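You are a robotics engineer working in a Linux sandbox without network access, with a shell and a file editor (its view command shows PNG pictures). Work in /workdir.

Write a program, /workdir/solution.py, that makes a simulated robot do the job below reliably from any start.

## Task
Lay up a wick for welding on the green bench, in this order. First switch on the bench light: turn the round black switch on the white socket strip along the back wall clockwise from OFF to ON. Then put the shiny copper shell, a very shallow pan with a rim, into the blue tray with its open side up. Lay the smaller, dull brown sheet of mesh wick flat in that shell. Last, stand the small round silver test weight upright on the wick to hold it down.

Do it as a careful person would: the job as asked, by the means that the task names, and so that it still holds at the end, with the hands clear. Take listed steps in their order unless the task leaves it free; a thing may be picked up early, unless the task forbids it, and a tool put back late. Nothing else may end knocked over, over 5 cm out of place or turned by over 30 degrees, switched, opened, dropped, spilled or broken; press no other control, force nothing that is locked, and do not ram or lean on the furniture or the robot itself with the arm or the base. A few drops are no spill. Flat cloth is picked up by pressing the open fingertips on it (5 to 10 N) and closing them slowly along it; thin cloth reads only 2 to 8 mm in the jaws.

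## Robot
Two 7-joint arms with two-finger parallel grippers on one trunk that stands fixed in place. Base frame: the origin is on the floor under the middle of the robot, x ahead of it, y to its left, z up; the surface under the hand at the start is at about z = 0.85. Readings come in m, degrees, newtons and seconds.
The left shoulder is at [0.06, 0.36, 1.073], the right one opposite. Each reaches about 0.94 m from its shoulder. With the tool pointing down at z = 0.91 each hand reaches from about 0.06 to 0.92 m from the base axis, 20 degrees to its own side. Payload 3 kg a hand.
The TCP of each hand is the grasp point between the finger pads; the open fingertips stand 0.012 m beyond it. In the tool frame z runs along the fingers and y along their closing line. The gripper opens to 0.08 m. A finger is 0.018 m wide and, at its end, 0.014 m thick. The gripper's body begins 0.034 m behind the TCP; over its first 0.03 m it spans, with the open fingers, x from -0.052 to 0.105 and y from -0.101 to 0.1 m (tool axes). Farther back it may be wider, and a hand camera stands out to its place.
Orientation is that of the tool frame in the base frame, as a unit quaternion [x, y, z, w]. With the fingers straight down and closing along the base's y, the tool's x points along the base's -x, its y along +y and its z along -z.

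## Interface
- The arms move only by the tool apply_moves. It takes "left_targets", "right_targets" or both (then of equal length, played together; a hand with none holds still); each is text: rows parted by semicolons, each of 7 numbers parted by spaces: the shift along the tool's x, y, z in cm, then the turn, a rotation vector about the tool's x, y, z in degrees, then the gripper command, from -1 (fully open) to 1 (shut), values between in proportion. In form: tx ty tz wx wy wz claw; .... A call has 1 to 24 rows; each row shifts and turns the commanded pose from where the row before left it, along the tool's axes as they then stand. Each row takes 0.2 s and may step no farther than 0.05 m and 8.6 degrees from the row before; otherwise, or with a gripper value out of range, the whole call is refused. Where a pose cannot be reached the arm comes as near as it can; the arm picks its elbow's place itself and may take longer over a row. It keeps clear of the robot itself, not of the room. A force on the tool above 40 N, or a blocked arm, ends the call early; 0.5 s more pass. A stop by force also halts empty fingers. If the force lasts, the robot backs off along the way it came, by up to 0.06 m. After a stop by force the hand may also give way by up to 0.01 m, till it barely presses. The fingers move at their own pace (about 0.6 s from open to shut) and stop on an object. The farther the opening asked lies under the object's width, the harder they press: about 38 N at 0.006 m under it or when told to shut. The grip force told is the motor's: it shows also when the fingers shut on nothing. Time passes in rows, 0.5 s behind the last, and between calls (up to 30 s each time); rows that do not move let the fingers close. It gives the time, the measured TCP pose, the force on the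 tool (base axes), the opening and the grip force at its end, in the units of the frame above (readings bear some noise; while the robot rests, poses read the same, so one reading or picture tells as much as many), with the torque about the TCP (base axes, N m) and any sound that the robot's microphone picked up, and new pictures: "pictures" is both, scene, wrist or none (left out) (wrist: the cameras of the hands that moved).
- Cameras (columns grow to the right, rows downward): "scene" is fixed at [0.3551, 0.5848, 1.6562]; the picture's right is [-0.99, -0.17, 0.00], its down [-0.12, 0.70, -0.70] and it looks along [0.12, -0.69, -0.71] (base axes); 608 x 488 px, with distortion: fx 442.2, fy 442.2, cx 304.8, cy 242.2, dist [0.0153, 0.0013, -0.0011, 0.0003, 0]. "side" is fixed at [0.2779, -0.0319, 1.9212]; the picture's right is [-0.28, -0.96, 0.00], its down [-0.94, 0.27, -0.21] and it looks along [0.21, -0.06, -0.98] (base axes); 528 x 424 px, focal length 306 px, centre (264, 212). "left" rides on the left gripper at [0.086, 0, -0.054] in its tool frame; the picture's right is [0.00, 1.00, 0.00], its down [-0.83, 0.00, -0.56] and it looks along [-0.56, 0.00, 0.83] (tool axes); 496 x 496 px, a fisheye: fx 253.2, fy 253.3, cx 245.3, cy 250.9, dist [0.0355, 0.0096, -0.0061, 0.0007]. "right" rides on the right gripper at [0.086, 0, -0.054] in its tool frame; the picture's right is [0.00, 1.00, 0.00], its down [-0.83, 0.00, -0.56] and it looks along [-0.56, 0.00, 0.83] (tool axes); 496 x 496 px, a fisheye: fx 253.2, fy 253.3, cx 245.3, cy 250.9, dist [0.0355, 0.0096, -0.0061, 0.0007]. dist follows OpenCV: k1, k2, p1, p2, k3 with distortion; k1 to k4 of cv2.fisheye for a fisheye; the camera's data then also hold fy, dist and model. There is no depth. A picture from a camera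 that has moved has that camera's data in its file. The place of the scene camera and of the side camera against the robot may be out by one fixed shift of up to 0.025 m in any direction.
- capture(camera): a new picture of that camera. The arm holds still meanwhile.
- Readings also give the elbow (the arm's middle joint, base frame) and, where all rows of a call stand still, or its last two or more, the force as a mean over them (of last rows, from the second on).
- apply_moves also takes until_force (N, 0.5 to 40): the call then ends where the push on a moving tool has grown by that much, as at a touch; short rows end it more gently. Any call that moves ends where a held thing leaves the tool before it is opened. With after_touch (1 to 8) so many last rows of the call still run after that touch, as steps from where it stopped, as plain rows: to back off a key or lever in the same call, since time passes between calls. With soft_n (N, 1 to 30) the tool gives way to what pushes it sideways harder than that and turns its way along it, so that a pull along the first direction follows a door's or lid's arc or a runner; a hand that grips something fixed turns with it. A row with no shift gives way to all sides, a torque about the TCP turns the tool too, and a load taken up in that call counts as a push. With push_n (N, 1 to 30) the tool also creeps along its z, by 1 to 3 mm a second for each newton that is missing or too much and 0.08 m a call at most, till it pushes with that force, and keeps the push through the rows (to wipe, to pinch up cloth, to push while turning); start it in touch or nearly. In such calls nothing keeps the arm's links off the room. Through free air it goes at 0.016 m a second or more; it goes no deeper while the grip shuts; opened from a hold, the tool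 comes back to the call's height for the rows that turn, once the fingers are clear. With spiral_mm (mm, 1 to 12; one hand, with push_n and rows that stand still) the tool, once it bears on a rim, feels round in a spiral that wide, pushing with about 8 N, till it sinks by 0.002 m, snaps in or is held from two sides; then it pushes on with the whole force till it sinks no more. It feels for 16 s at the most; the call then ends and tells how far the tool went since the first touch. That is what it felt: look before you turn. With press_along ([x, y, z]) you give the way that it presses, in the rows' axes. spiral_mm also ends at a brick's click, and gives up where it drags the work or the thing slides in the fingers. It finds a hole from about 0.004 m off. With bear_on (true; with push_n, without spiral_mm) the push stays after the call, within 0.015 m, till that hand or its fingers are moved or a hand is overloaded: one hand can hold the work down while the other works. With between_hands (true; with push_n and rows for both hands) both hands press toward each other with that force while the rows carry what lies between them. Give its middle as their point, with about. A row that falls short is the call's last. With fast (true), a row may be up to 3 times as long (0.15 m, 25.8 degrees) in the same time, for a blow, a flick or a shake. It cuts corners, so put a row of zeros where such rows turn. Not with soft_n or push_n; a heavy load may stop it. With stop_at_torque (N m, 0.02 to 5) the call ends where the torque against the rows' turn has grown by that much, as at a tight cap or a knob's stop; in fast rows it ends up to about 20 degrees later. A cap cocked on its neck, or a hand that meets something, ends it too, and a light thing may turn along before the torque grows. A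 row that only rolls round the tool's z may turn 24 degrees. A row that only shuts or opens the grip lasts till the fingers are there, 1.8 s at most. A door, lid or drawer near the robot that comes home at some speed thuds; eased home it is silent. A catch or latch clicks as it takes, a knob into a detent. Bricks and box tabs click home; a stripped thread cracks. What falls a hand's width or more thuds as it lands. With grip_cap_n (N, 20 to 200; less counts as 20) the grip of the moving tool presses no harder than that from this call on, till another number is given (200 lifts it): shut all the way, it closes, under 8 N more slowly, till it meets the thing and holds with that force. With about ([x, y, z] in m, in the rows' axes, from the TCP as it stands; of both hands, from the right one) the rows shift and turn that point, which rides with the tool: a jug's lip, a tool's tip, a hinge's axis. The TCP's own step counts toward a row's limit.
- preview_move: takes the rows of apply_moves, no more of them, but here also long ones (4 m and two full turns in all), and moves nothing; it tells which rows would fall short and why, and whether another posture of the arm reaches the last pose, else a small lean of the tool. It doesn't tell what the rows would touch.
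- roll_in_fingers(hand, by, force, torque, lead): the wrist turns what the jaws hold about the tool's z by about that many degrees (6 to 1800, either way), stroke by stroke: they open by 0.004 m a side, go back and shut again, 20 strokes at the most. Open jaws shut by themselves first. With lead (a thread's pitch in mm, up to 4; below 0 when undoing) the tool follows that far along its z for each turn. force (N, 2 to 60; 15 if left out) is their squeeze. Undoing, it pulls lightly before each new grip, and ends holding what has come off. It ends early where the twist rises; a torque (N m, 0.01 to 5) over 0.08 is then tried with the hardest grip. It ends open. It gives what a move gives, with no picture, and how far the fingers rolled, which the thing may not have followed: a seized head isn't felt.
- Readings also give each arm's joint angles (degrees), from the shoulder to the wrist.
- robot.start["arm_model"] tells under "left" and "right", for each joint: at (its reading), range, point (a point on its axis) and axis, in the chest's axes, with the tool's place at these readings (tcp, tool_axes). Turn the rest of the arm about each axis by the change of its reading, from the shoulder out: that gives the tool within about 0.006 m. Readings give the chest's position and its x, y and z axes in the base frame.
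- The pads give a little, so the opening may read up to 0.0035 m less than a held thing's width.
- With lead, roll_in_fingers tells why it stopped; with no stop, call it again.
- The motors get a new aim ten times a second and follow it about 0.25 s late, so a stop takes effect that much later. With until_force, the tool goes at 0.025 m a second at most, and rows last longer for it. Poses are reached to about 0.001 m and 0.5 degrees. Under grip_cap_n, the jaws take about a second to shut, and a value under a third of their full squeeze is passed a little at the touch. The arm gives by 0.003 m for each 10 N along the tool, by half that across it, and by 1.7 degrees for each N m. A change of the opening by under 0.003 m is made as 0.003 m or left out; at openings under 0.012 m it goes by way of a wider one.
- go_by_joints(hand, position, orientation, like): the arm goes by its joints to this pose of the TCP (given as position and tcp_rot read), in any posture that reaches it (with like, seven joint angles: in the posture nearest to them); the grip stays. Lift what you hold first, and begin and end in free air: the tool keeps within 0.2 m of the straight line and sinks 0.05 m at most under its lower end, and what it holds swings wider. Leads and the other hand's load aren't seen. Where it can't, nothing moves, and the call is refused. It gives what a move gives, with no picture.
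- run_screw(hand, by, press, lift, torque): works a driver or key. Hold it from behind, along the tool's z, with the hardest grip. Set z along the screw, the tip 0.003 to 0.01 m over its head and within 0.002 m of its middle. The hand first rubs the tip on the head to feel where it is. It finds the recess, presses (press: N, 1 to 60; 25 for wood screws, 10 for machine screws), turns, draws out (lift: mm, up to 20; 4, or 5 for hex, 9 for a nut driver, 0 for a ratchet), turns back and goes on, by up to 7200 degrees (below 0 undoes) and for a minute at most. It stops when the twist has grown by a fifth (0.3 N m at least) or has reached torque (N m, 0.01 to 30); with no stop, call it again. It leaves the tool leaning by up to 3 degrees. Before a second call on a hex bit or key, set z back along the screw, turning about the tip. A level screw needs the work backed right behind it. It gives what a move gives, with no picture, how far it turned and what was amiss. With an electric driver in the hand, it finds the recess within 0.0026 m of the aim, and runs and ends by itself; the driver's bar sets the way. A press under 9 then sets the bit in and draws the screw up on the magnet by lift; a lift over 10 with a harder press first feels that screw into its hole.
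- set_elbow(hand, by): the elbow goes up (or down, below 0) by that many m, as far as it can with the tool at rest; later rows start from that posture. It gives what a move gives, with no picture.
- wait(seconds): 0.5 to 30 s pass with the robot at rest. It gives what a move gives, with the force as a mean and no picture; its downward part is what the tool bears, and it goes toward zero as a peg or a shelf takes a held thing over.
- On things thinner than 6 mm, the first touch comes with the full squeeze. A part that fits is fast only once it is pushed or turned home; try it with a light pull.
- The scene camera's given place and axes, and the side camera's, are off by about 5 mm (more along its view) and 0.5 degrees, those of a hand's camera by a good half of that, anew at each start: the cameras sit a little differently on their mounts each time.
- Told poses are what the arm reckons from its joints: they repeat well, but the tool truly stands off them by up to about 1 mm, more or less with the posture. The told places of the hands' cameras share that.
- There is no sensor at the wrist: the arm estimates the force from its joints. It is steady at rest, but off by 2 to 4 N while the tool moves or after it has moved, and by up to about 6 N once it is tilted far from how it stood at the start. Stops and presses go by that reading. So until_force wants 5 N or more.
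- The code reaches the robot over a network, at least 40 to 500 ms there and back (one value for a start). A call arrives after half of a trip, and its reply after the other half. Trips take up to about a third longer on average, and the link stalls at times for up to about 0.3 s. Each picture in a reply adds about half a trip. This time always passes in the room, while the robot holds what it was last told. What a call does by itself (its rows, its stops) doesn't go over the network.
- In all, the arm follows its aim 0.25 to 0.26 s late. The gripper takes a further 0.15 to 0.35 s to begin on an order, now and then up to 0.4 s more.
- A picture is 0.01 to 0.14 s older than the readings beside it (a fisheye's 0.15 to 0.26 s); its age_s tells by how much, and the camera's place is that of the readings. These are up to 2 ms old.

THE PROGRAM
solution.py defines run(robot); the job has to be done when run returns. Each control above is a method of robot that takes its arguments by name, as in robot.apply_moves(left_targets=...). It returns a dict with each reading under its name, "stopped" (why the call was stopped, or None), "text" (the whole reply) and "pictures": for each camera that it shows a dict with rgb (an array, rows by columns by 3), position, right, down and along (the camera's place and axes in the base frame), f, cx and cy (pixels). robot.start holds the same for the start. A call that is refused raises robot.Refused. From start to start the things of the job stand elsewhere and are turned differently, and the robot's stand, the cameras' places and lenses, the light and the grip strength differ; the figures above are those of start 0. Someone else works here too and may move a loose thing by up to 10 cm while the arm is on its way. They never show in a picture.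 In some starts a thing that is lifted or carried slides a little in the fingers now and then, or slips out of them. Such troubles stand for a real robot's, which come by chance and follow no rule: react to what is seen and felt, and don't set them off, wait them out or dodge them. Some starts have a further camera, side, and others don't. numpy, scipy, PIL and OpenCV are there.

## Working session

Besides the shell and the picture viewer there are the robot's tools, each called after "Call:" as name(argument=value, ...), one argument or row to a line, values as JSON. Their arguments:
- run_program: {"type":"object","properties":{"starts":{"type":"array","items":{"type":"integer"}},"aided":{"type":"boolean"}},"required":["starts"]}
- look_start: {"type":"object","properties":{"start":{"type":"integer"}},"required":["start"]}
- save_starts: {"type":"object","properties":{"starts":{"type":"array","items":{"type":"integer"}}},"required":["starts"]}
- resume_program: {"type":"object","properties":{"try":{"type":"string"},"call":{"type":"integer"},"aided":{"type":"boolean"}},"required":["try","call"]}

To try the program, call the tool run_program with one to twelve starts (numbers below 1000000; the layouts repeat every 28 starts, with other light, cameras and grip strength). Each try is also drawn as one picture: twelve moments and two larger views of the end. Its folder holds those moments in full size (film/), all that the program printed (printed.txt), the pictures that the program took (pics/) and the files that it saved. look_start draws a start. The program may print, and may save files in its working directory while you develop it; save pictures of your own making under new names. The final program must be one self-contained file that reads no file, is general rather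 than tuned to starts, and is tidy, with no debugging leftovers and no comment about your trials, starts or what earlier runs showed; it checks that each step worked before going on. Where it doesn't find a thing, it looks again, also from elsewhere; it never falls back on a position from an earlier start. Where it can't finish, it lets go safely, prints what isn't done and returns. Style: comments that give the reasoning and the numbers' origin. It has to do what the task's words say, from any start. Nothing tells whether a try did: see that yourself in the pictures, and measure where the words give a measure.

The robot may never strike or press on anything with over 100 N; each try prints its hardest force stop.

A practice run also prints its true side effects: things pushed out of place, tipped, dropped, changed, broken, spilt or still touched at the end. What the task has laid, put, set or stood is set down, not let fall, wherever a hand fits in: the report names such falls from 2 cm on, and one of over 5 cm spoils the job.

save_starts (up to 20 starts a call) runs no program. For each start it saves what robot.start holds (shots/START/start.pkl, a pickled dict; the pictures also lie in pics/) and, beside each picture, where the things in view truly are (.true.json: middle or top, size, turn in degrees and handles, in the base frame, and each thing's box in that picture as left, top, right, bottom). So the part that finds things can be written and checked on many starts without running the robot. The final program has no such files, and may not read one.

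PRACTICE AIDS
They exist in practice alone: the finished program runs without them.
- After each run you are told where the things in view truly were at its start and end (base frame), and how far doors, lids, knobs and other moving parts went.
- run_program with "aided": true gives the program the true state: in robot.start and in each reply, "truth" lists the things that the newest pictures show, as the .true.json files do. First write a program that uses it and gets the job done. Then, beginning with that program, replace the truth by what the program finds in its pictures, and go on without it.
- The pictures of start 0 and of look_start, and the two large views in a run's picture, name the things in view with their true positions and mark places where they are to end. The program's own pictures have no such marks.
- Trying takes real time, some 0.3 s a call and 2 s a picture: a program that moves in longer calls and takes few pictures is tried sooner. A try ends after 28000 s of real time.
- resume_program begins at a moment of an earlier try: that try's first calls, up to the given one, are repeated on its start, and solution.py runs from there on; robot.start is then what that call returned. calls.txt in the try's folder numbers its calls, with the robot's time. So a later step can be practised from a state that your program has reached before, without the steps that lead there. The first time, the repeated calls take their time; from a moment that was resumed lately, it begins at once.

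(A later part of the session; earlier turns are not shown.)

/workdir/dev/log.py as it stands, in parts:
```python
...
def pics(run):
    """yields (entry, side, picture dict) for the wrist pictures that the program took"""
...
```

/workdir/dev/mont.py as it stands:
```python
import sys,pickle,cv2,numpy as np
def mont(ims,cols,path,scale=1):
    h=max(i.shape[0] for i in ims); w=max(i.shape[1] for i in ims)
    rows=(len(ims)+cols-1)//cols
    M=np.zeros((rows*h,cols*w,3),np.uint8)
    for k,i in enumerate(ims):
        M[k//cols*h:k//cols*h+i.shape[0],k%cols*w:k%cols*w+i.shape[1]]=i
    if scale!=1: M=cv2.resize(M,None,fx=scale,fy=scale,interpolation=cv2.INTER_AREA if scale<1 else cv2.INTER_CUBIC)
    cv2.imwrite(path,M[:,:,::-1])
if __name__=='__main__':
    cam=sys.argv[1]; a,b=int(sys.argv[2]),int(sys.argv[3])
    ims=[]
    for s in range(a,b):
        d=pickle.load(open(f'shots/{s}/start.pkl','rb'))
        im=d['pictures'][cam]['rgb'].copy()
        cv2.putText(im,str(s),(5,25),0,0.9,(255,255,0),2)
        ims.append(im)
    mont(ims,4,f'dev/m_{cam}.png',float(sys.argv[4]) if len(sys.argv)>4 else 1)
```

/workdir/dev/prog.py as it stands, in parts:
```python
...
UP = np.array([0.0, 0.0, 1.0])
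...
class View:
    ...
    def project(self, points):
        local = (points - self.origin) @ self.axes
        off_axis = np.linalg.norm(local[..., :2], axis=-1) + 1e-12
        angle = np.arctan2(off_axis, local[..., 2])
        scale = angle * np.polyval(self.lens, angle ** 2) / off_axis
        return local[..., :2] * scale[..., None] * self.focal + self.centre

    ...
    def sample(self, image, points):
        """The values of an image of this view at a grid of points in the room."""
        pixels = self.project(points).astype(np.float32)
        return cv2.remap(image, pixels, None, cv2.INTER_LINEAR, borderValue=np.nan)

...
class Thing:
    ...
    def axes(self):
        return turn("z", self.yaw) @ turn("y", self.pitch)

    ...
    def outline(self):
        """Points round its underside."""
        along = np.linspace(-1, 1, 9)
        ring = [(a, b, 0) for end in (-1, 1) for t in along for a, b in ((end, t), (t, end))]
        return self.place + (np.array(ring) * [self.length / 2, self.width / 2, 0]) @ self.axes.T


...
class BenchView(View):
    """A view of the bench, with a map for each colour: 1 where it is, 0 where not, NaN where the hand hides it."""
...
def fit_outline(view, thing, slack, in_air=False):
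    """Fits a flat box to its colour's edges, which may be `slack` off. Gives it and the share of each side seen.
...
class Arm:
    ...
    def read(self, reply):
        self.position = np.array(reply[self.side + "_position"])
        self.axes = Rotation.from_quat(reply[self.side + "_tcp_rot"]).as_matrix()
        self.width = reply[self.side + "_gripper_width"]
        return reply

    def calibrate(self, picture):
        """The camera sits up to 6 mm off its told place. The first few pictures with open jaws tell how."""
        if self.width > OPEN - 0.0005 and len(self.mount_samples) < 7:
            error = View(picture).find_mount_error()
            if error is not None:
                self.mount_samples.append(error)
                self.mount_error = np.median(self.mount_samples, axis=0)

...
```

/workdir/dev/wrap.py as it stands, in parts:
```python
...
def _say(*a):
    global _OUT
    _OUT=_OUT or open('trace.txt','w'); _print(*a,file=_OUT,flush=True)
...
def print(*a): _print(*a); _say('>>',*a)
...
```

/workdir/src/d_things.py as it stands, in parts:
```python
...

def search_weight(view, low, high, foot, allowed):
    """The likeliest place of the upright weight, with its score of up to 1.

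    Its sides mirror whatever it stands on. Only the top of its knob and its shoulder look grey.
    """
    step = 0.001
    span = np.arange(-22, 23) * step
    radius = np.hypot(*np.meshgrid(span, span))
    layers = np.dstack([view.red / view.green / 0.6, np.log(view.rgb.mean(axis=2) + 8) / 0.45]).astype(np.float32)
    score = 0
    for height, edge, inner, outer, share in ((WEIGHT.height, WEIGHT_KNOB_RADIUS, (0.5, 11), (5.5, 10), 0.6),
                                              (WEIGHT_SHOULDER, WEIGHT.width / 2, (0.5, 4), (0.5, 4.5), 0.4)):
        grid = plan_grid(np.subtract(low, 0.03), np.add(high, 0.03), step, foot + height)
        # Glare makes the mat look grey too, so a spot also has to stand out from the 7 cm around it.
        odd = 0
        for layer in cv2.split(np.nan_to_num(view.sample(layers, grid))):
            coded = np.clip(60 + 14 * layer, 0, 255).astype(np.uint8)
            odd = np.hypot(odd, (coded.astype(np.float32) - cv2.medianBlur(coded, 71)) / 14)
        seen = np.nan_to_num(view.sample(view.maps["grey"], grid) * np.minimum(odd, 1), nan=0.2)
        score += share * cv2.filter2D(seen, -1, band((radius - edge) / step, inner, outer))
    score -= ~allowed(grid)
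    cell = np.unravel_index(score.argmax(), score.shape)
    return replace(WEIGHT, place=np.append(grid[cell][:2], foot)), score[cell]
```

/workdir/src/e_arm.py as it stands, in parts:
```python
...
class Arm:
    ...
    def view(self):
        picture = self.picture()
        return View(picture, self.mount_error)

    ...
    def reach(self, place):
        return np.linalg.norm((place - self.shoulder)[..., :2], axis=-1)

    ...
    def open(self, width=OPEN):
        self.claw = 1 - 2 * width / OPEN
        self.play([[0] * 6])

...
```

```bash
cd /workdir; cat src/h_job.py src/z_dbg.py dev/wrap.py dev/build.sh dev/log.py
```

```text
# ---------------------------------------------------------------------------------------------- the job

JAWS = {"shell": OPEN, "wick": 0.070, "weight": 0.056}  # the opening that each thing is approached with
SQUEEZE = {"shell": 20, "wick": 20, "weight": 40}  # N; the thin parts get the lightest grip there is
GRIP_HEIGHT = {"shell": TIP, "wick": TIP, "weight": 0.020}  # the TCP above the thing's underside
KINDS = {kind.name: kind for kind in (TRAY, SHELL, WICK, WEIGHT)}


class Job:
    def __init__(self, arms, bench):
        self.arms, self.bench = arms, bench
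        self.failed = []  # arm and heading of grips that went wrong, so that another is tried next

    # -- taking

    def grips(self, thing, arms):
        """The ways to grip a thing, best first, each as (room, arm, pose)."""
        if thing.name == "weight":
            yaws, shifts = range(0, 360, 15), [0]
        else:  # across the short side; off the middle if something is in the way
            yaws, shifts = (thing.yaw, thing.yaw + 180), (0, -0.01, 0.01, -0.02, 0.02)
        points, tray, ways = hand_points(JAWS[thing.name]), self.bench.things["tray"], []
        for yaw, shift in itertools.product(yaws, shifts):
            place = thing.place + shift * thing.axes[:, 0] + GRIP_HEIGHT[thing.name] * UP
            room = min(self.bench.room([*place, yaw], points, thing.name), ROOMY)
            for arm in arms:
                strain = arm.strain(place, yaw) + 20 * max(arm.reach(tray.place) - 0.72, 0)
                strain += sum(arm is other and abs(wrap(yaw - tried)) < 30 for other, tried in self.failed)
                if strain < np.inf:
                    ways.append((0.002 * strain + 0.1 * abs(shift) - room, room, arm, np.append(place, yaw)))
        if not ways:
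            raise Trouble(f"the {thing.name} is out of reach")
        return [way[1:] for way in sorted(ways, key=lambda way: way[0])]

    def come_over(self, arm, pose, width):
        """Brings the hand 10 cm over a pose, and the other one out of the way."""
        if arm.position[2] > 1.05 or np.linalg.norm(arm.position[:2] - pose[:2]) > 0.02 or abs(wrap(arm.yaw - pose[3])) > 20:
            self.rise()
            self.arms[arm is self.arms[0]].park()
            arm.hover(pose, pose[3])
        arm.claw = 1 - 2 * width / OPEN
        arm.go(pose[:3] + 0.10 * UP, pose[3])

    def rise(self):
        for arm in self.arms:
            if arm.position[2] < 1.09:
                arm.glide([*arm.position[:2], 1.10])

    def take(self, kind):
        """Grips a thing, following it if it is moved meanwhile. Gives the arm that holds it."""
        bench, name = self.bench, kind.name
        for _ in range(6):
            room, arm, pose = self.grips(bench.things[name], self.arms)[0]
            if room < 0.003 and kind is not WEIGHT:
                self.drag_clear(kind)
                continue
            self.come_over(arm, pose, JAWS[name])
            view = arm.bench_view()
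            for other in (TRAY, WEIGHT):
                if other is not kind:
                    bench.update(view, other)
            if not bench.update(view, kind):
                raise Trouble(f"the {name} isn't where it was seen")
            if self.close_in(arm, kind):
                return arm
        raise Trouble(f"the {name} couldn't be got between the fingers")

    def close_in(self, arm, kind):
        """Comes down on a thing in stages, looking at each, and shuts the jaws. False if it has been moved."""
        bench, name = self.bench, kind.name
        for height in (0.04, 0) if kind is WEIGHT else (0.04, 0.008, 0):
            ways = [way for way in self.grips(bench.things[name], [arm]) if abs(wrap(way[2][3] - arm.yaw)) < 20]
            if not ways or ways[0][0] < 0.002 or np.linalg.norm(ways[0][2][:2] - arm.position[:2]) > 0.015:
                return False
            pose = ways[0][2]
            arm.go([*pose[:2], arm.position[2]], pose[3])
            if height or kind is WEIGHT:
                arm.go(pose[:3] + height * UP, pose[3], step=0.01, **({"until_force": 8} if height < 0.04 else {}))
            elif abs(arm.touch_down(pose[2])) > 0.0025:  # thin things are gripped with the tips on the ground
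                raise Trouble(f"the fingertips didn't reach the ground beside the {name}")
            before = bench.things[name]
            if not bench.update(arm.bench_view(), kind) or np.linalg.norm(bench.things[name].place - before.place) > 0.005:
                arm.glide([*arm.position[:2], BENCH + 0.11])
                return False
        arm.shut(SQUEEZE[name])
        if not self.holds(arm, kind):
            self.failed.append((arm, arm.yaw))
            raise Trouble(f"the jaws closed to {arm.width * 1000:.0f} mm, not on the {name}")
        return True

    def holds(self, arm, kind):
        return arm.claw == 1 and -0.004 < arm.width - kind.width < 0.002  # the pads give by up to 3.5 mm

    def drag_clear(self, kind):
        """Slides a flat thing under the fingertips to where the gripper has room round it."""
        bench, thing, width = self.bench, self.bench.things[kind.name], 0.012
        others = bench.obstacles(kind.name)
        pulls = []
        for length, heading in itertools.product((0.03, 0.05, 0.07, 0.09), range(0, 360, 30)):
            pull = turn("z", heading)[:, 0] * length
            way = [replace(thing, place=thing.place + pull * share) for share in (0.25, 0.5, 0.75, 1)]
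            rim = np.vstack([step.outline() for step in way])
            if bench.on_mat(way[-1].outline()).all() and min(other.outside(rim).min() for other in others) > 0.002:
                if self.grips(way[-1], self.arms)[0][0] >= ROOMY:
                    pulls.append(pull)
            if len(pulls) >= 3:
                break
        points, ways = hand_points(width), []
        for pull, yaw, x, y in itertools.product(pulls, range(0, 360, 15), (-0.02, 0, 0.02), (-0.015, 0, 0.015)):
            start = np.append(thing.place + thing.axes @ [x, y, thing.height + TIP], yaw)
            if thing.outside(start[:3] + np.outer([-0.013, 0.013], stance(yaw)[:, 1])).max() < -0.009:  # both tips on it
                room = min(bench.room(np.linspace(start, start + [*pull, 0], 4), points, kind.name), ROOMY)
                ways += [(room - 0.05 * np.hypot(x, y) - 0.02 * np.linalg.norm(pull) - 0.002 * arm.strain(start, yaw),
                          room, arm, start, pull) for arm in self.arms]
        _, room, arm, start, pull = max(ways, key=lambda way: way[0], default=(0,) * 5)
        if room < 0.002:
            raise Trouble(f"there is no room to get at the {kind.name}")
        self.come_over(arm, start, width)
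        if not bench.update(arm.bench_view(), kind) or np.linalg.norm(bench.things[kind.name].place - thing.place) > 0.004:
            return
        arm.go(start[:3] + 0.006 * UP, start[3], step=0.01, until_force=8)
        arm.touch_down(start[2])
        arm.glide(arm.position + pull, step=0.006, push_n=7)
        arm.glide(arm.position + 0.10 * UP)
        bench.update(arm.bench_view(), kind)

    # -- carrying and setting down

    def in_hand(self, arm, view, load):
        """Measures how a held thing lies in the jaws. `load` is that thing as expected, in the level hand's axes."""
        if not self.holds(arm, load):
            raise Trouble(f"the {load.name} slipped out of the fingers")
        frame = turn("z", arm.yaw)
        thing = replace(load, place=arm.position + frame @ load.place, yaw=arm.yaw + load.yaw)
        if load.name != "weight":  # it stands on a wide wick, where a few millimetres don't matter
            thing, sides = fit_outline(view, thing, 0.008, in_air=True)
            if min(sides[:2].max(), *sides[2:]) < 0.25:
                raise Trouble(f"the {load.name} isn't lying in the jaws as it should")
        view.hide(thing)
        return replace(thing, place=(thing.place - arm.position) @ frame, yaw=thing.yaw - arm.yaw)

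    def goals(self, kind):
        """Places and headings for a thing, each with a price."""
        things = self.bench.things
        tray = things["tray"]
        if kind is SHELL:  # square to the tray, near its middle
            return [(tray.place + tray.axes @ [x, y, TRAY_FLOOR - BENCH], tray.yaw + yaw, 0.05 * np.hypot(x, y))
                    for x in (0, -0.02, 0.02, -0.04, 0.04) for y in (0, -0.012, 0.012) for yaw in range(0, 360, 90)]
        shell = things["shell"]
        height = shell.height + WICK.height * (kind is WEIGHT)
        return [(shell.place + height * UP, shell.yaw + yaw, 0) for yaw in range(0, 360, 180 if kind is WICK else 15)]

    def setting_pose(self, arm, load):
        """The pose in which the held thing stands where it belongs."""
        points, ways = hand_points(JAWS[load.name]), []
        for place, heading, price in self.goals(KINDS[load.name]):
            yaw = heading - load.yaw
            position = place - turn("z", yaw) @ load.place
            pose = np.append(position, arm.unwind(yaw, position))
            room = self.bench.room(pose, np.vstack([points, load.outline() @ stance(0)]), "shell", "wick", load.name)
            # The hand comes to this place twice more, so it is worth some way to keep far from the welder.
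            welder = min(min(part.outside(position) for part in self.bench.welder[:2]), 0.15)
            price += 0.002 * arm.strain(position, yaw) + 0.00003 * abs(pose[3] - arm.yaw) - 0.1 * welder
            if room > 0.002 and price < np.inf:
                ways.append((price - min(room, ROOMY), pose))
        if not ways:
            raise Trouble(f"there is no room to set the {load.name} down")
        return min(ways, key=lambda way: way[0])[1]

    def carry(self, arm, load, pose):
        """Carries the held thing level, round whatever is in the way, till it is over `pose`."""
        height = CARRY - load.place[2]
        arm.go([*arm.position[:2], height], arm.yaw, step=0.01)
        points = np.vstack([hand_points(arm.width), load.outline() @ stance(0)])
        start, end = np.array([*arm.position[:2], height, arm.yaw]), np.array([*pose[:2], height, pose[3]])
        for corner in self.bench.route(start, end, points, load.name):
            if np.linalg.norm(corner[:3] - arm.position) > 0.002 or abs(corner[3] - arm.yaw) > 1:
                arm.glide(corner[:3], stance(corner[3]), step=0.02)
            if not self.holds(arm, load):
                raise Trouble(f"the {load.name} slipped out of the fingers")

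    def track(self, view, kind):
        """Follows the tray or shell under the hand, which hides part of it. False if it is no longer there."""
        thing, sides = fit_outline(view, self.bench.things[kind.name], 0.012 if kind is TRAY else 0.008)
        seen = sides[:2].max() > 0.3 and sides[2:].min() > 0.1 if kind is SHELL else np.sort(sides)[2] > 0.25
        if seen:
            self.bench.things[kind.name] = thing
        return seen or self.bench.update(view, kind)

    def put(self, arm, kind):
        """Carries the gripped thing to its place, sets it down there and lets go."""
        bench, thing = self.bench, self.bench.things[kind.name]
        along = ((thing.place - arm.position) @ turn("z", arm.yaw))[0]  # the jaws have centred and squared it
        load = replace(kind, place=np.array([along * (kind is not WEIGHT), 0, -GRIP_HEIGHT[kind.name]]))
        arm.go([*arm.position[:2], CARRY - load.place[2]], arm.yaw, step=0.01)
        load = self.in_hand(arm, arm.bench_view(), load)
        base = TRAY if kind is SHELL else SHELL
        pose = self.setting_pose(arm, load)
        self.carry(arm, load, pose)
        for height in (0.012, 0.005):
            view = arm.bench_view()
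            load = self.in_hand(arm, view, load)
            if not self.track(view, base):
                raise Trouble(f"the {base.name} isn't where it was seen")
            pose = self.setting_pose(arm, load)
            if np.linalg.norm(pose[:2] - arm.position[:2]) > 0.006 or abs(pose[3] - arm.yaw) > 6:
                self.carry(arm, load, pose)
            arm.go(pose[:3] + height * UP, pose[3], step=0.005, until_force=8)
        early = arm.touch_down(pose[2])
        print("touch", kind.name, round(early * 1000, 1), load.place * 1000, load.yaw, load.pitch)
        if not self.holds(arm, kind):
            raise Trouble(f"the {kind.name} slipped out of the fingers")
        bench.things[kind.name] = replace(kind, yaw=arm.yaw + load.yaw, place=np.append(
            (arm.position + turn("z", arm.yaw) @ load.place)[:2], pose[2] + load.place[2]))
        arm.open(min(kind.width + 0.010, OPEN))
        arm.glide(arm.position + 0.02 * UP, step=0.005)
        arm.claw = -1.0
        arm.glide([*arm.position[:2], BENCH + 0.11])

    def let_go(self):
        """Sets down whatever is still held, straight under the hand, and lifts the hands clear."""
        for arm in self.arms:
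            if arm.claw == 1 and arm.width > 0.02:
                arm.touch_down(BENCH + TIP)
            if arm.claw == 1:
                arm.open(min(arm.width + 0.02, OPEN))
        self.rise()
        for arm in self.arms:
            arm.open()

    def move(self, kind):
        self.failed = []
        for attempt in range(5):
            try:
                if attempt:
                    self.bench.survey(self.arms, [TRAY, kind])
                arm = self.take(kind)
                self.put(arm, kind)
                view = arm.bench_view()
                self.bench.update(view, TRAY)
                print("after", self.bench.update(view, SHELL), self.bench.things["shell"].place, self.bench.things[kind.name].place)
                if kind is WEIGHT:
                    print(self.bench.find(view, WEIGHT, self.bench.things["shell"].place, 0.8588))
                return
            except Trouble as trouble:
                print(f"With the {kind.name}:", trouble)
                self.let_go()
        raise Trouble(f"the {kind.name} could not be placed")


def run(robot):
    arms = [Arm(robot, "left"), Arm(robot, "right")]
    try:
        bench = Bench(switch_on(arms))
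        bench.survey(arms, KINDS.values())
        job = Job(arms, bench)
        for kind in (SHELL, WICK, WEIGHT):
            job.move(kind)
        job.rise()
    except Trouble as trouble:
        print("Not done:", trouble)

_NM={'shell':'clean shell','wick':'mesh wick','tray':'wick tray','weight':'test weight'}
def _err(t):
    tt=T(_NM[t.name])
    return '' if not tt else f"err {((t.place[:2]-tt['centre'][:2])*1000).round(1)} z{(t.place[2]-tt['foot_top_z'][0])*1000:.1f} y{wrap(t.yaw-tt['yaw'],180):.1f} tilt{tt['tilt']}" if 'foot_top_z' in tt else '?'
_find=Bench.find
def _f(self,view,kind,near=None,foot=None):
    t,s=_find(self,view,kind,near,foot); _say(f'      find {kind.name} {s:.2f}',*((t.place,round(t.yaw,1),_err(t)) if t else ())); return t,s
Bench.find=_f
_fit=fit_outline
def fit_outline(view,thing,slack,in_air=False):
    t,s=_fit(view,thing,slack,in_air); _say(f'        fit {t.name} air{int(in_air)} {s} pitch {t.pitch:.1f}',_err(t)); return t,s

# ------------------------------------------------------------------ dev wrapper
import pickle as _pk, time as _time
np.set_printoptions(precision=4,suppress=True,linewidth=200)
_TR={}; _LOG=[]; _VERB=True
_OUT=None
def _say(*a):
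    global _OUT
    _OUT=_OUT or open('trace.txt','w'); _print(*a,file=_OUT,flush=True)
import builtins; _print=builtins.print
def print(*a): _print(*a); _say('>>',*a)
def T(name): return _TR.get(name,{})
class _Proxy:
    def __init__(s,r):
        s._r=r; s.Refused=r.Refused; s.start=s._note('start',{},r.start)
    def _note(s,n,kw,rep):
        for t in rep.get('truth',[]) or []:
            if 'centre' in t: _TR[t['name']]=t
        d={k:v for k,v in rep.items() if k not in('pictures','arm_model')}; d['pics']=list(rep.get('pictures') or {}); d['call']=n; d['kw']=kw; d['known']=dict(_TR); _LOG.append(d)
        if _VERB and n not in('capture','start','preview_move'):
            h=kw.get('hand') or ('left' if 'left_targets' in kw else 'right')
            extra=[l[:90] for l in rep['text'].split('\n') if l and not l.startswith(('left_','right_','chest','clock','left joints','right joints'))]
            _say(f"  [{len(_LOG)-1}] {rep['clock']:.0f} {n[:5]} {h[0]} {np.array(rep[h+'_position'])} F{np.round(rep[h+'_ft_force']).astype(int)} w{rep[h+'_gripper_width']:.4f} q{np.round(rep[h+'_joint angles']).astype(int)}",*extra)
        return {k:v for k,v in rep.items() if k!='truth'}
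    def __getattr__(s,n):
        f=getattr(s._r,n)
        return lambda **kw: s._note(n,kw,f(**kw))
_run=run
def run(robot):
    try: _run(_Proxy(robot))
    finally: _pk.dump(_LOG,open('log.pkl','wb'))
cd /workdir; cat src/[a-y]_*.py $1 dev/wrap.py > solution.py; cat src/[a-y]_*.py > dev/prog.py
import pickle,glob,json,cv2,numpy as np,os
def pics(run):
    """yields (entry, side, picture dict) for the wrist pictures that the program took"""
    L=pickle.load(open(run+'/log.pkl','rb')); out=[]
    last={}
    for e in L:
        for k,v in last.items(): e.setdefault(k,v)
        last={k:v for k,v in e.items() if k.startswith(('left_','right_'))}
    for side in ('left','right'):
        fs=sorted(glob.glob(f'{run}/pics/*_{side}.png')); es=[(i,e) for i,e in enumerate(L) if side in e['pics']]
        if len(fs)!=len(es): es=es[len(es)-len(fs):]
        for f,(i,e) in zip(fs,es):
            p=json.load(open(f[:-4]+'.json')); p['rgb']=cv2.imread(f)[:,:,::-1].copy(); p['file']=f; e['i']=i; out.append((i,side,e,p))
    return [o[1:] for o in sorted(out,key=lambda o:o[:2])]
```

```bash
cd /workdir; grep -n "find\|>>" runs/010_start0/trace.txt | head -30; echo; sed -n 28,75p runs/010_start0/trace.txt | cut -c1-200
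```

```text
31:      find tray 0.86 [0.4686 0.0207 0.85  ] 64.9 err [-1.4  1.7] z0.0 y-0.1 tilt0
33:      find tray 0.89 [0.4653 0.0175 0.85  ] 64.9 err [-4.7 -1.5] z0.0 y-0.1 tilt0
35:      find shell 0.70 [ 0.4012 -0.2106  0.85  ] 152.0 err [0.2 3.4] z0.0 y-0.0 tilt0
37:      find shell 0.94 [ 0.3976 -0.2154  0.85  ] 151.7 err [-3.4 -1.4] z0.0 y-0.3 tilt0
39:      find wick 0.79 [0.2717 0.1115 0.85  ] 159.2 err [-0.3 -0.5] z0.0 y1.2 tilt0
41:      find wick 0.64
42:      find weight 0.69 [0.3024 0.0272 0.85  ] 0.0 err [-0.6  1.2] z0.0 y-54.0 tilt0
43:      find weight 0.66 [0.2994 0.0222 0.85  ] 0.0 err [-3.6 -3.8] z0.0 y-54.0 tilt0
49:      find tray 0.39
50:      find weight 0.04
52:      find shell 0.93 [ 0.3977 -0.2134  0.85  ] 151.8 err [-3.3  0.6] z0.0 y-0.2 tilt0
57:      find shell 0.93 [ 0.3985 -0.2142  0.85  ] 151.8 err [-2.5 -0.2] z0.0 y-0.2 tilt0
62:      find shell 0.89
67:      find tray 0.39
68:      find weight 0.04
70:      find shell 0.96 [ 0.3981 -0.2134  0.85  ] 151.7 err [-2.9  0.6] z0.0 y-0.3 tilt0
75:      find shell 0.93 [ 0.3985 -0.2141  0.85  ] 151.7 err [-2.5 -0.1] z0.0 y-0.3 tilt0
80:      find shell 0.88
85:      find tray 0.39
86:      find weight 0.04
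88:      find shell 0.96 [ 0.3979 -0.2133  0.85  ] 151.8 err [-3.1  0.7] z0.0 y-0.2 tilt0
93:      find shell 0.93 [ 0.3985 -0.2139  0.85  ] 151.7 err [-2.5  0.1] z0.0 y-0.3 tilt0
98:      find shell 0.89
103:      find tray 0.39
104:      find weight 0.04
106:      find shell 0.95 [ 0.3983 -0.2138  0.85  ] 151.7 err [-2.7  0.2] z0.0 y-0.3 tilt0
111:      find shell 0.94 [ 0.3988 -0.214   0.85  ] 151.8 err [-2.2 -0. ] z0.0 y-0.2 tilt0
116:      find shell 0.86
121:      find tray 0.39
122:      find weight 0.04

  [28] 54 go_by r [ 0.3795 -0.1997  1.1205] F[0 0 1] w0.0799 q[ 25 -36   1 146   0  71  26]
  [29] 54 apply r [ 0.38   -0.1999  1.1203] F[-1  0  1] w0.0799 q[ 25 -36   1 146   1  70  26]
        fit tray air0 [0.95 1.   0.7  1.  ] pitch 0.0 err [-1.4  1.7] z0.0 y-0.1 tilt0
      find tray 0.86 [0.4686 0.0207 0.85  ] 64.9 err [-1.4  1.7] z0.0 y-0.1 tilt0
        fit tray air0 [0.   1.   0.95 0.95] pitch 0.0 err [-4.7 -1.5] z0.0 y-0.1 tilt0
      find tray 0.89 [0.4653 0.0175 0.85  ] 64.9 err [-4.7 -1.5] z0.0 y-0.1 tilt0
        fit shell air0 [1. 1. 0. 1.] pitch 0.0 err [0.2 3.4] z0.0 y-0.0 tilt0
      find shell 0.70 [ 0.4012 -0.2106  0.85  ] 152.0 err [0.2 3.4] z0.0 y-0.0 tilt0
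        fit shell air0 [1. 1. 1. 1.] pitch 0.0 err [-3.4 -1.4] z0.0 y-0.3 tilt0
      find shell 0.94 [ 0.3976 -0.2154  0.85  ] 151.7 err [-3.4 -1.4] z0.0 y-0.3 tilt0
        fit wick air0 [0.45 1.   0.95 1.  ] pitch 0.0 err [-0.3 -0.5] z0.0 y1.2 tilt0
      find wick 0.79 [0.2717 0.1115 0.85  ] 159.2 err [-0.3 -0.5] z0.0 y1.2 tilt0
        fit wick air0 [0.   1.   0.95 0.8 ] pitch 0.0 err [-3.8 -4. ] z0.0 y0.8 tilt0
      find wick 0.64
      find weight 0.69 [0.3024 0.0272 0.85  ] 0.0 err [-0.6  1.2] z0.0 y-54.0 tilt0
      find weight 0.66 [0.2994 0.0222 0.85  ] 0.0 err [-3.6 -3.8] z0.0 y-54.0 tilt0
  [30] 60 go_by l [0.3599 0.4    1.2207] F[ 0 -1  0] w0.0799 q[ -7 -46   0 137   0  89  -8]
  [31] 61 go_by r [ 0.3975 -0.2155  1.12  ] F[ 0 -1  0] w0.0799 q[ 22 -34   1 144   1  70  51]
  [32] 63 apply r [ 0.3979 -0.2153  0.9618] F[0 0 1] w0.0799 q[ 21 -22   2 159   1  42  50]
  [33] 64 apply r [ 0.3978 -0.2152  0.9622] F[ 0 -1  1] w0.0799 q[ 21 -22   2 159   1  43  50]
        fit tray air0 [0.  1.  0.  0.5] pitch 0.0 err [-6.   1.3] z0.0 y-0.3 tilt0
      find tray 0.39
      find weight 0.04
        fit shell air0 [1. 1. 1. 1.] pitch 0.0 err [-3.3  0.6] z0.0 y-0.2 tilt0
      find shell 0.93 [ 0.3977 -0.2134  0.85  ] 151.8 err [-3.3  0.6] z0.0 y-0.2 tilt0
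  [34] 65 apply r [ 0.3977 -0.2134  0.9623] F[ 0 -1  0] w0.0799 q[ 21 -22   3 159   1  43  51]
  [35] 68 apply r [ 0.3977 -0.2131  0.9022] F[0 0 0] w0.0799 q[ 21 -12   3 162   1  30  51]
  [36] 68 apply r [ 0.3977 -0.2132  0.9023] F[0 0 0] w0.0799 q[ 21 -12   3 162   1  30  51]
        fit shell air0 [1.   0.   0.85 0.95] pitch 0.0 err [-2.5 -0.2] z0.0 y-0.2 tilt0
      find shell 0.93 [ 0.3985 -0.2142  0.85  ] 151.8 err [-2.5 -0.2] z0.0 y-0.2 tilt0
  [37] 69 apply r [ 0.3978 -0.2142  0.9025] F[0 0 0] w0.0799 q[ 21 -12   3 162   1  31  50]
  [38] 71 apply r [ 0.3987 -0.2142  0.8697] F[0 0 0] w0.0799 q[ 20  -6   3 162   1  23  51]
  [39] 72 apply r [ 0.3987 -0.2143  0.8698] F[0 0 0] w0.0799 q[ 20  -6   3 162   1  23  51]
        fit shell air0 [1.   0.   0.95 0.  ] pitch 0.0 err [-1.8  0.7] z0.0 y0.0 tilt0
      find shell 0.89
  [40] 74 apply r [ 0.399  -0.2148  0.9599] F[ 0 -2  1] w0.0799 q[ 20 -21   3 159   2  42  50]
  [41] 75 apply r [ 0.3988 -0.2136  0.9619] F[ 0 -2  0] w0.0799 q[ 20 -22   3 159   2  42  51]
  [42] 76 apply r [ 0.3987 -0.2137  0.9617] F[ 0 -2  0] w0.0799 q[ 20 -22   3 159   2  42  50]
        fit tray air0 [0.  1.  0.  0.5] pitch 0.0 err [-5.8  1.3] z0.0 y-0.3 tilt0
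      find tray 0.39
      find weight 0.04
        fit shell air0 [1. 1. 1. 1.] pitch 0.0 err [-2.9  0.6] z0.0 y-0.3 tilt0
      find shell 0.96 [ 0.3981 -0.2134  0.85  ] 151.7 err [-2.9  0.6] z0.0 y-0.3 tilt0
  [43] 77 apply r [ 0.3978 -0.2138  0.9618] F[ 1 -2  0] w0.0799 q[ 20 -22   3 159   2  42  50]
  [44] 79 apply r [ 0.3981 -0.2133  0.9018] F[ 0 -1  1] w0.0799 q[ 20 -12   4 162   2  30  50]
  [45] 80 apply r [ 0.3979 -0.2133  0.9014] F[ 0 -1  1] w0.0799 q[ 20 -12   4 162   2  30  50]
        fit shell air0 [1.   0.   0.95 0.95] pitch 0.0 err [-2.5 -0.1] z0.0 y-0.3 tilt0
      find shell 0.93 [ 0.3985 -0.2141  0.85  ] 151.7 err [-2.5 -0.1] z0.0 y-0.3 tilt0
```

```bash
cd /workdir; cat dev/mp.py; python3 -c "
import sys; sys.path.insert(0,'dev')
from log import pics
for side,e,p in pics('runs/010_start0'):
    if 26<e['i']<41: print(e['i'],side,p['file'])
"
```

```text
import sys,cv2,glob
sys.path.insert(0,'/workdir/dev')
from mont import mont
# usage: mp.py cols scale files...
cols=int(sys.argv[1]); sc=float(sys.argv[2]); ims=[]
for f in sys.argv[3:]:
    im=cv2.imread(f)[:,:,::-1].copy(); cv2.putText(im,'/'.join([f.split('/')[-3][:12] if f.count('/')>1 else '',f.split('/')[-1][:-4]]),(3,14),0,0.5,(255,255,0),1); ims.append(im)
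mont(ims,cols,'/workdir/dev/m.png',sc)
27 left runs/010_start0/pics/035_left.png
29 right runs/010_start0/pics/037_right.png
33 right runs/010_start0/pics/043_right.png
36 right runs/010_start0/pics/047_right.png
39 right runs/010_start0/pics/051_right.png
```

```bash
cd /workdir; python3 dev/mp.py 3 1 runs/010_start0/pics/043_right.png runs/010_start0/pics/047_right.png runs/010_start0/pics/051_right.png
```

```text
(no output)
```

View /workdir/dev/m.png

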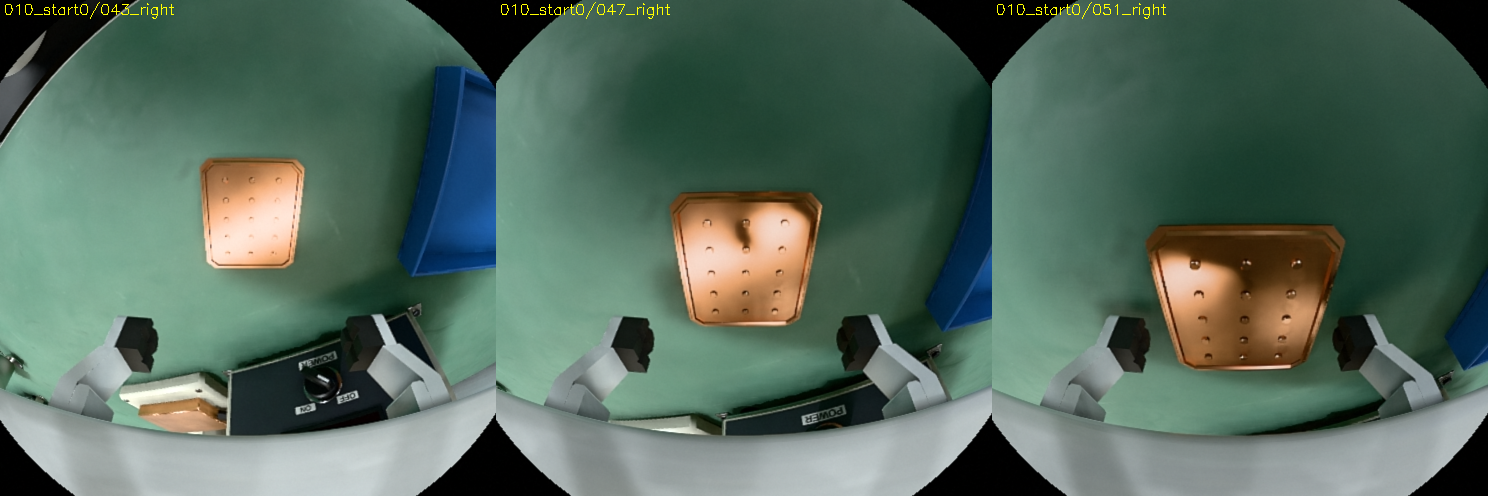

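```bash
cd /workdir; cat > dev/off.py <<'E'
import sys; sys.path.insert(0,'/workdir/dev')
import numpy as np, cv2
import prog as P
from log import pics
from mont import mont
np.set_printoptions(precision=4,suppress=True,linewidth=200)
NM={'shell':'clean shell','wick':'mesh wick','tray':'wick tray','weight':'test weight'}
class FA(P.Arm):
    def __init__(s,side):
        s.side=side; s.mount_error=np.zeros(3); s.mount_samples=[]; s.tints=None
def views(run,only=None):
    A={s:FA(s) for s in('left','right')}
    for side,e,p in pics(run):
        a=A[side]; a.read(e)
        for k in('position','right','down','along'): p[k]=np.array(p[k])
        a.calibrate(p)
        if e['i']>0 and a.axes[2,2]<-0.3 and (a.tints is not None or a.axes[2,2]<-0.99):
            if a.tints is None or only is None or e['i'] in only:
                v=P.BenchView(p,a); v.file=p['file']
                if only is None or e['i'] in only: yield e,a,v
def true(e,name):
    t=e['known'].get(NM[name])
    k={'shell':P.SHELL,'wick':P.WICK,'tray':P.TRAY,'weight':P.WEIGHT}[name]
    return P.replace(k,place=np.array([*t['centre'][:2],t['foot_top_z'][0]]),yaw=t['yaw'])
def draw(v,things,zoom=3,box=None,img=None):
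    im=cv2.resize(np.uint8(v.rgb if img is None else img),None,fx=zoom,fy=zoom,interpolation=cv2.INTER_CUBIC)
    for t,c in things:
        for h in(0,t.height):
            for q in v.project(t.outline()+h*P.UP): cv2.circle(im,tuple(np.round((q+.5)*zoom-.5).astype(int)),1,c,-1)
    if box: im=im[box[1]*zoom:box[3]*zoom,box[0]*zoom:box[2]*zoom]
    return im
E
cat > dev/t21.py <<'E'
from off import *
ims=[]
for e,a,v in views('/workdir/runs/010_start0',[33,36,39]):
    t=true(e,'shell'); print(a.mount_error,np.array(a.mount_samples)*1000)
    f,s=P.fit_outline(v,t,0.006); print(f.place-t.place,s)
    g,s=P.fit_outline(v,t,0.006,True); print(g.place-t.place,g.pitch,s)
    ims.append(draw(v,[(t,(0,255,255)),(f,(255,0,0))],3,(130,140,370,390)))
    ims.append(draw(v,[(t,(0,255,255)),(f,(255,0,0))],3,(130,140,370,390),np.dstack([np.nan_to_num(v.maps['copper'])*255]*3)))
mont(ims[2:],2,'/workdir/dev/m.png',1)
E
cd dev; python3 t21.py
```

```text
[-0.0017  0.002   0.0033] [[-1.6784  2.0716  3.2618]
 [-1.6835  2.0208  3.273 ]]
[-0.0033  0.0006  0.    ] [1. 1. 1. 1.]
[-0.0032  0.0005  0.    ] -1.2828403082455877 [1. 1. 1. 1.]
[-0.0017  0.0021  0.0033] [[-1.6784  2.0716  3.2618]
 [-1.6835  2.0208  3.273 ]
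 [-1.7394  2.2664  3.3486]]
[-0.0025 -0.0002  0.    ] [1.   0.   0.85 0.95]
[-0.0023 -0.0001 -0.0015] -1.2673039817466667 [1. 1. 1. 1.]
[-0.0017  0.0021  0.0033] [[-1.6784  2.0716  3.2618]
 [-1.6835  2.0208  3.273 ]
 [-1.7394  2.2664  3.3486]]
[-0.0018  0.0007  0.    ] [1.   0.   0.95 0.  ]
[-0.0011 -0.0006 -0.0027] -0.48294568298232776 [1. 1. 1. 1.]
```

View /workdir/dev/m.png

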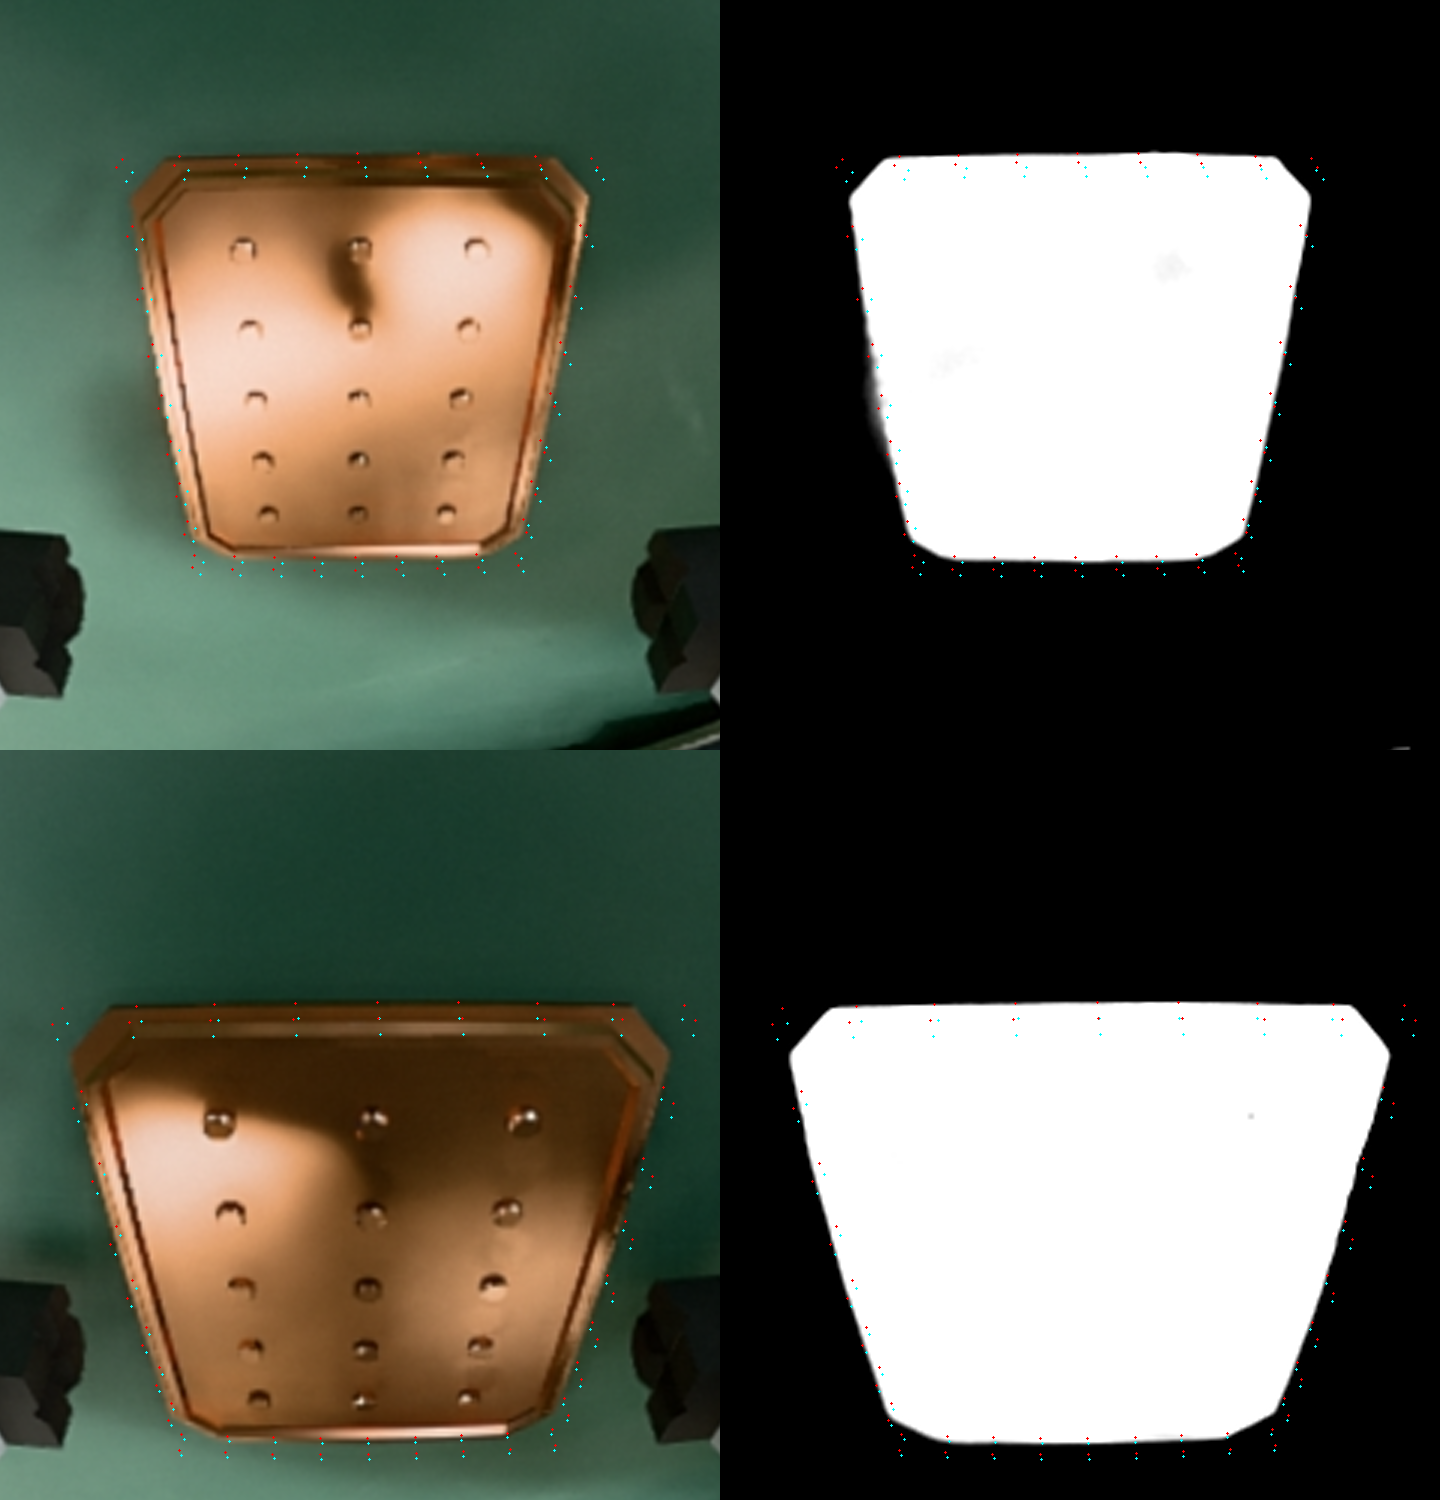

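```bash
cd /workdir; python3 - <<'E'
import re
p='src/d_things.py'; s=open(p).read()
a=s.index('def fit_outline'); b=s.index('def search_weight')
s=s[:a]+'''def fit_outline(view, guess, slack, in_air=False):
    """Fits a flat box to its colour's edges, which may be `slack` off. Gives it and the share of each side seen.

    The sides come in the order +x, -x, +y, -y of the box. The height is fitted too, since the box's known size
    tells its distance better than the camera's told place does. A thing `in_air` also gets its pitch.
    """
    half = np.array([guess.length, guess.width, 0]) / 2
    normals = np.repeat([[1.0, 0, 0], [-1, 0, 0], [0, 1, 0], [0, -1, 0]], 20, axis=0)
    tangents = np.cross(UP, normals)
    spots = normals * half + tangents * (half - 0.008) * np.tile(np.linspace(-1, 1, 20), 4)[:, None]  # not the corners
    pixel = 1000 * np.linalg.norm(guess.place - view.origin) / view.focal[0]
    # x, y, z in mm, yaw and pitch: how firmly each is held to the guess, and how far it may go from it
    stiffness = np.array([0.05, 0.05, 0.05, 0.05, 0.05] if in_air else [0.05, 0.05, 0.5 * pixel, 0.05, 10])
    limit = np.array([50, 50, 12 if in_air else 6, 30, 30])

    def posed(change):
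        return replace(guess, place=guess.place + change[:3] / 1000, yaw=guess.yaw + change[3], pitch=guess.pitch + change[4])

    thing, change = guess, np.zeros(5)
    for reach in (slack, slack / 2, slack / 3):
        outward = normals @ thing.axes.T
        # A wall that faces the camera ends the outline at its foot, any other at its top.
        faces_camera = np.sum((view.origin - thing.place - spots @ thing.axes.T) * outward, axis=1) > 0
        rim = spots + np.outer(~faces_camera, UP * thing.height)
        offsets = np.linspace(-reach, reach, 41)
        probes = (thing.place + rim @ thing.axes.T)[:, None] + offsets[:, None] * outward[:, None]
        level = view.sample(view.maps[thing.colour], probes) - 0.5
        falls = (level[:, :-1] > 0) & (level[:, 1:] <= 0)
        found = np.flatnonzero(falls.any(axis=1))
        if len(found) < 12:
            return guess, np.zeros(4)
        index = np.where(falls, np.abs(offsets[:-1]), np.inf).argmin(axis=1)[found]
        share = level[found, index] / (level[found, index] - level[found, index + 1])
        sights = probes[found, index] + share[:, None] * (probes[found, index + 1] - probes[found, index]) - view.origin

        def misses(change):  # in mm, between each line of sight and its side
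            trial = posed(change)
            across = np.cross(sights, tangents[found] @ trial.axes.T)
            gaps = np.sum((trial.place + rim[found] @ trial.axes.T - view.origin) * across, axis=1)
            return np.append(1000 * gaps / np.linalg.norm(across, axis=1), stiffness * change)

        fit = least_squares(misses, change, bounds=(-limit, limit), loss="soft_l1", f_scale=0.5 * pixel)
        change = fit.x
        thing = posed(change)
    agree = found[np.abs(fit.fun[:len(found)]) < 0.5 + 1.2 * pixel]
    if not in_air:
        _say(f"          dz {change[2]:.1f} px {pixel:.2f}")
        thing = posed(change * [1, 1, 0, 1, 0])
    return thing, np.bincount(agree // 20, minlength=4) / 20


'''+s[b:]
open(p,'w').write(s)
p='src/e_arm.py'; s=open(p).read()
s=s.replace("np.linalg.norm((place - self.shoulder)[..., :2], axis=-1)","np.linalg.norm(place[:2] - self.shoulder[:2])")
open(p,'w').write(s)
E
sed -i 's/^import prog as P/import prog as P\nP._say=lambda *a:None/' dev/off.py
sh dev/build.sh src/z_dbg.py; cd dev; python3 t21.py
```

```text
[-0.0017  0.002   0.0033] [[-1.6784  2.0716  3.2618]
 [-1.6835  2.0208  3.273 ]]
[-0.0029  0.0004  0.    ] [1. 1. 1. 1.]
[-0.0032  0.0005  0.    ] -1.2784419626124417 [1. 1. 1. 1.]
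[-0.0017  0.0021  0.0033] [[-1.6784  2.0716  3.2618]
 [-1.6835  2.0208  3.273 ]
 [-1.7394  2.2664  3.3486]]
[-0.0019 -0.0002  0.    ] [1. 1. 1. 1.]
[-0.0023 -0.0001 -0.0015] -1.2658310785405098 [1. 1. 1. 1.]
[-0.0017  0.0021  0.0033] [[-1.6784  2.0716  3.2618]
 [-1.6835  2.0208  3.273 ]
 [-1.7394  2.2664  3.3486]]
[-0.0009 -0.0007  0.    ] [1. 1. 1. 1.]
[-0.0011 -0.0006 -0.0027] -0.4839469130304137 [1. 1. 1. 1.]
```

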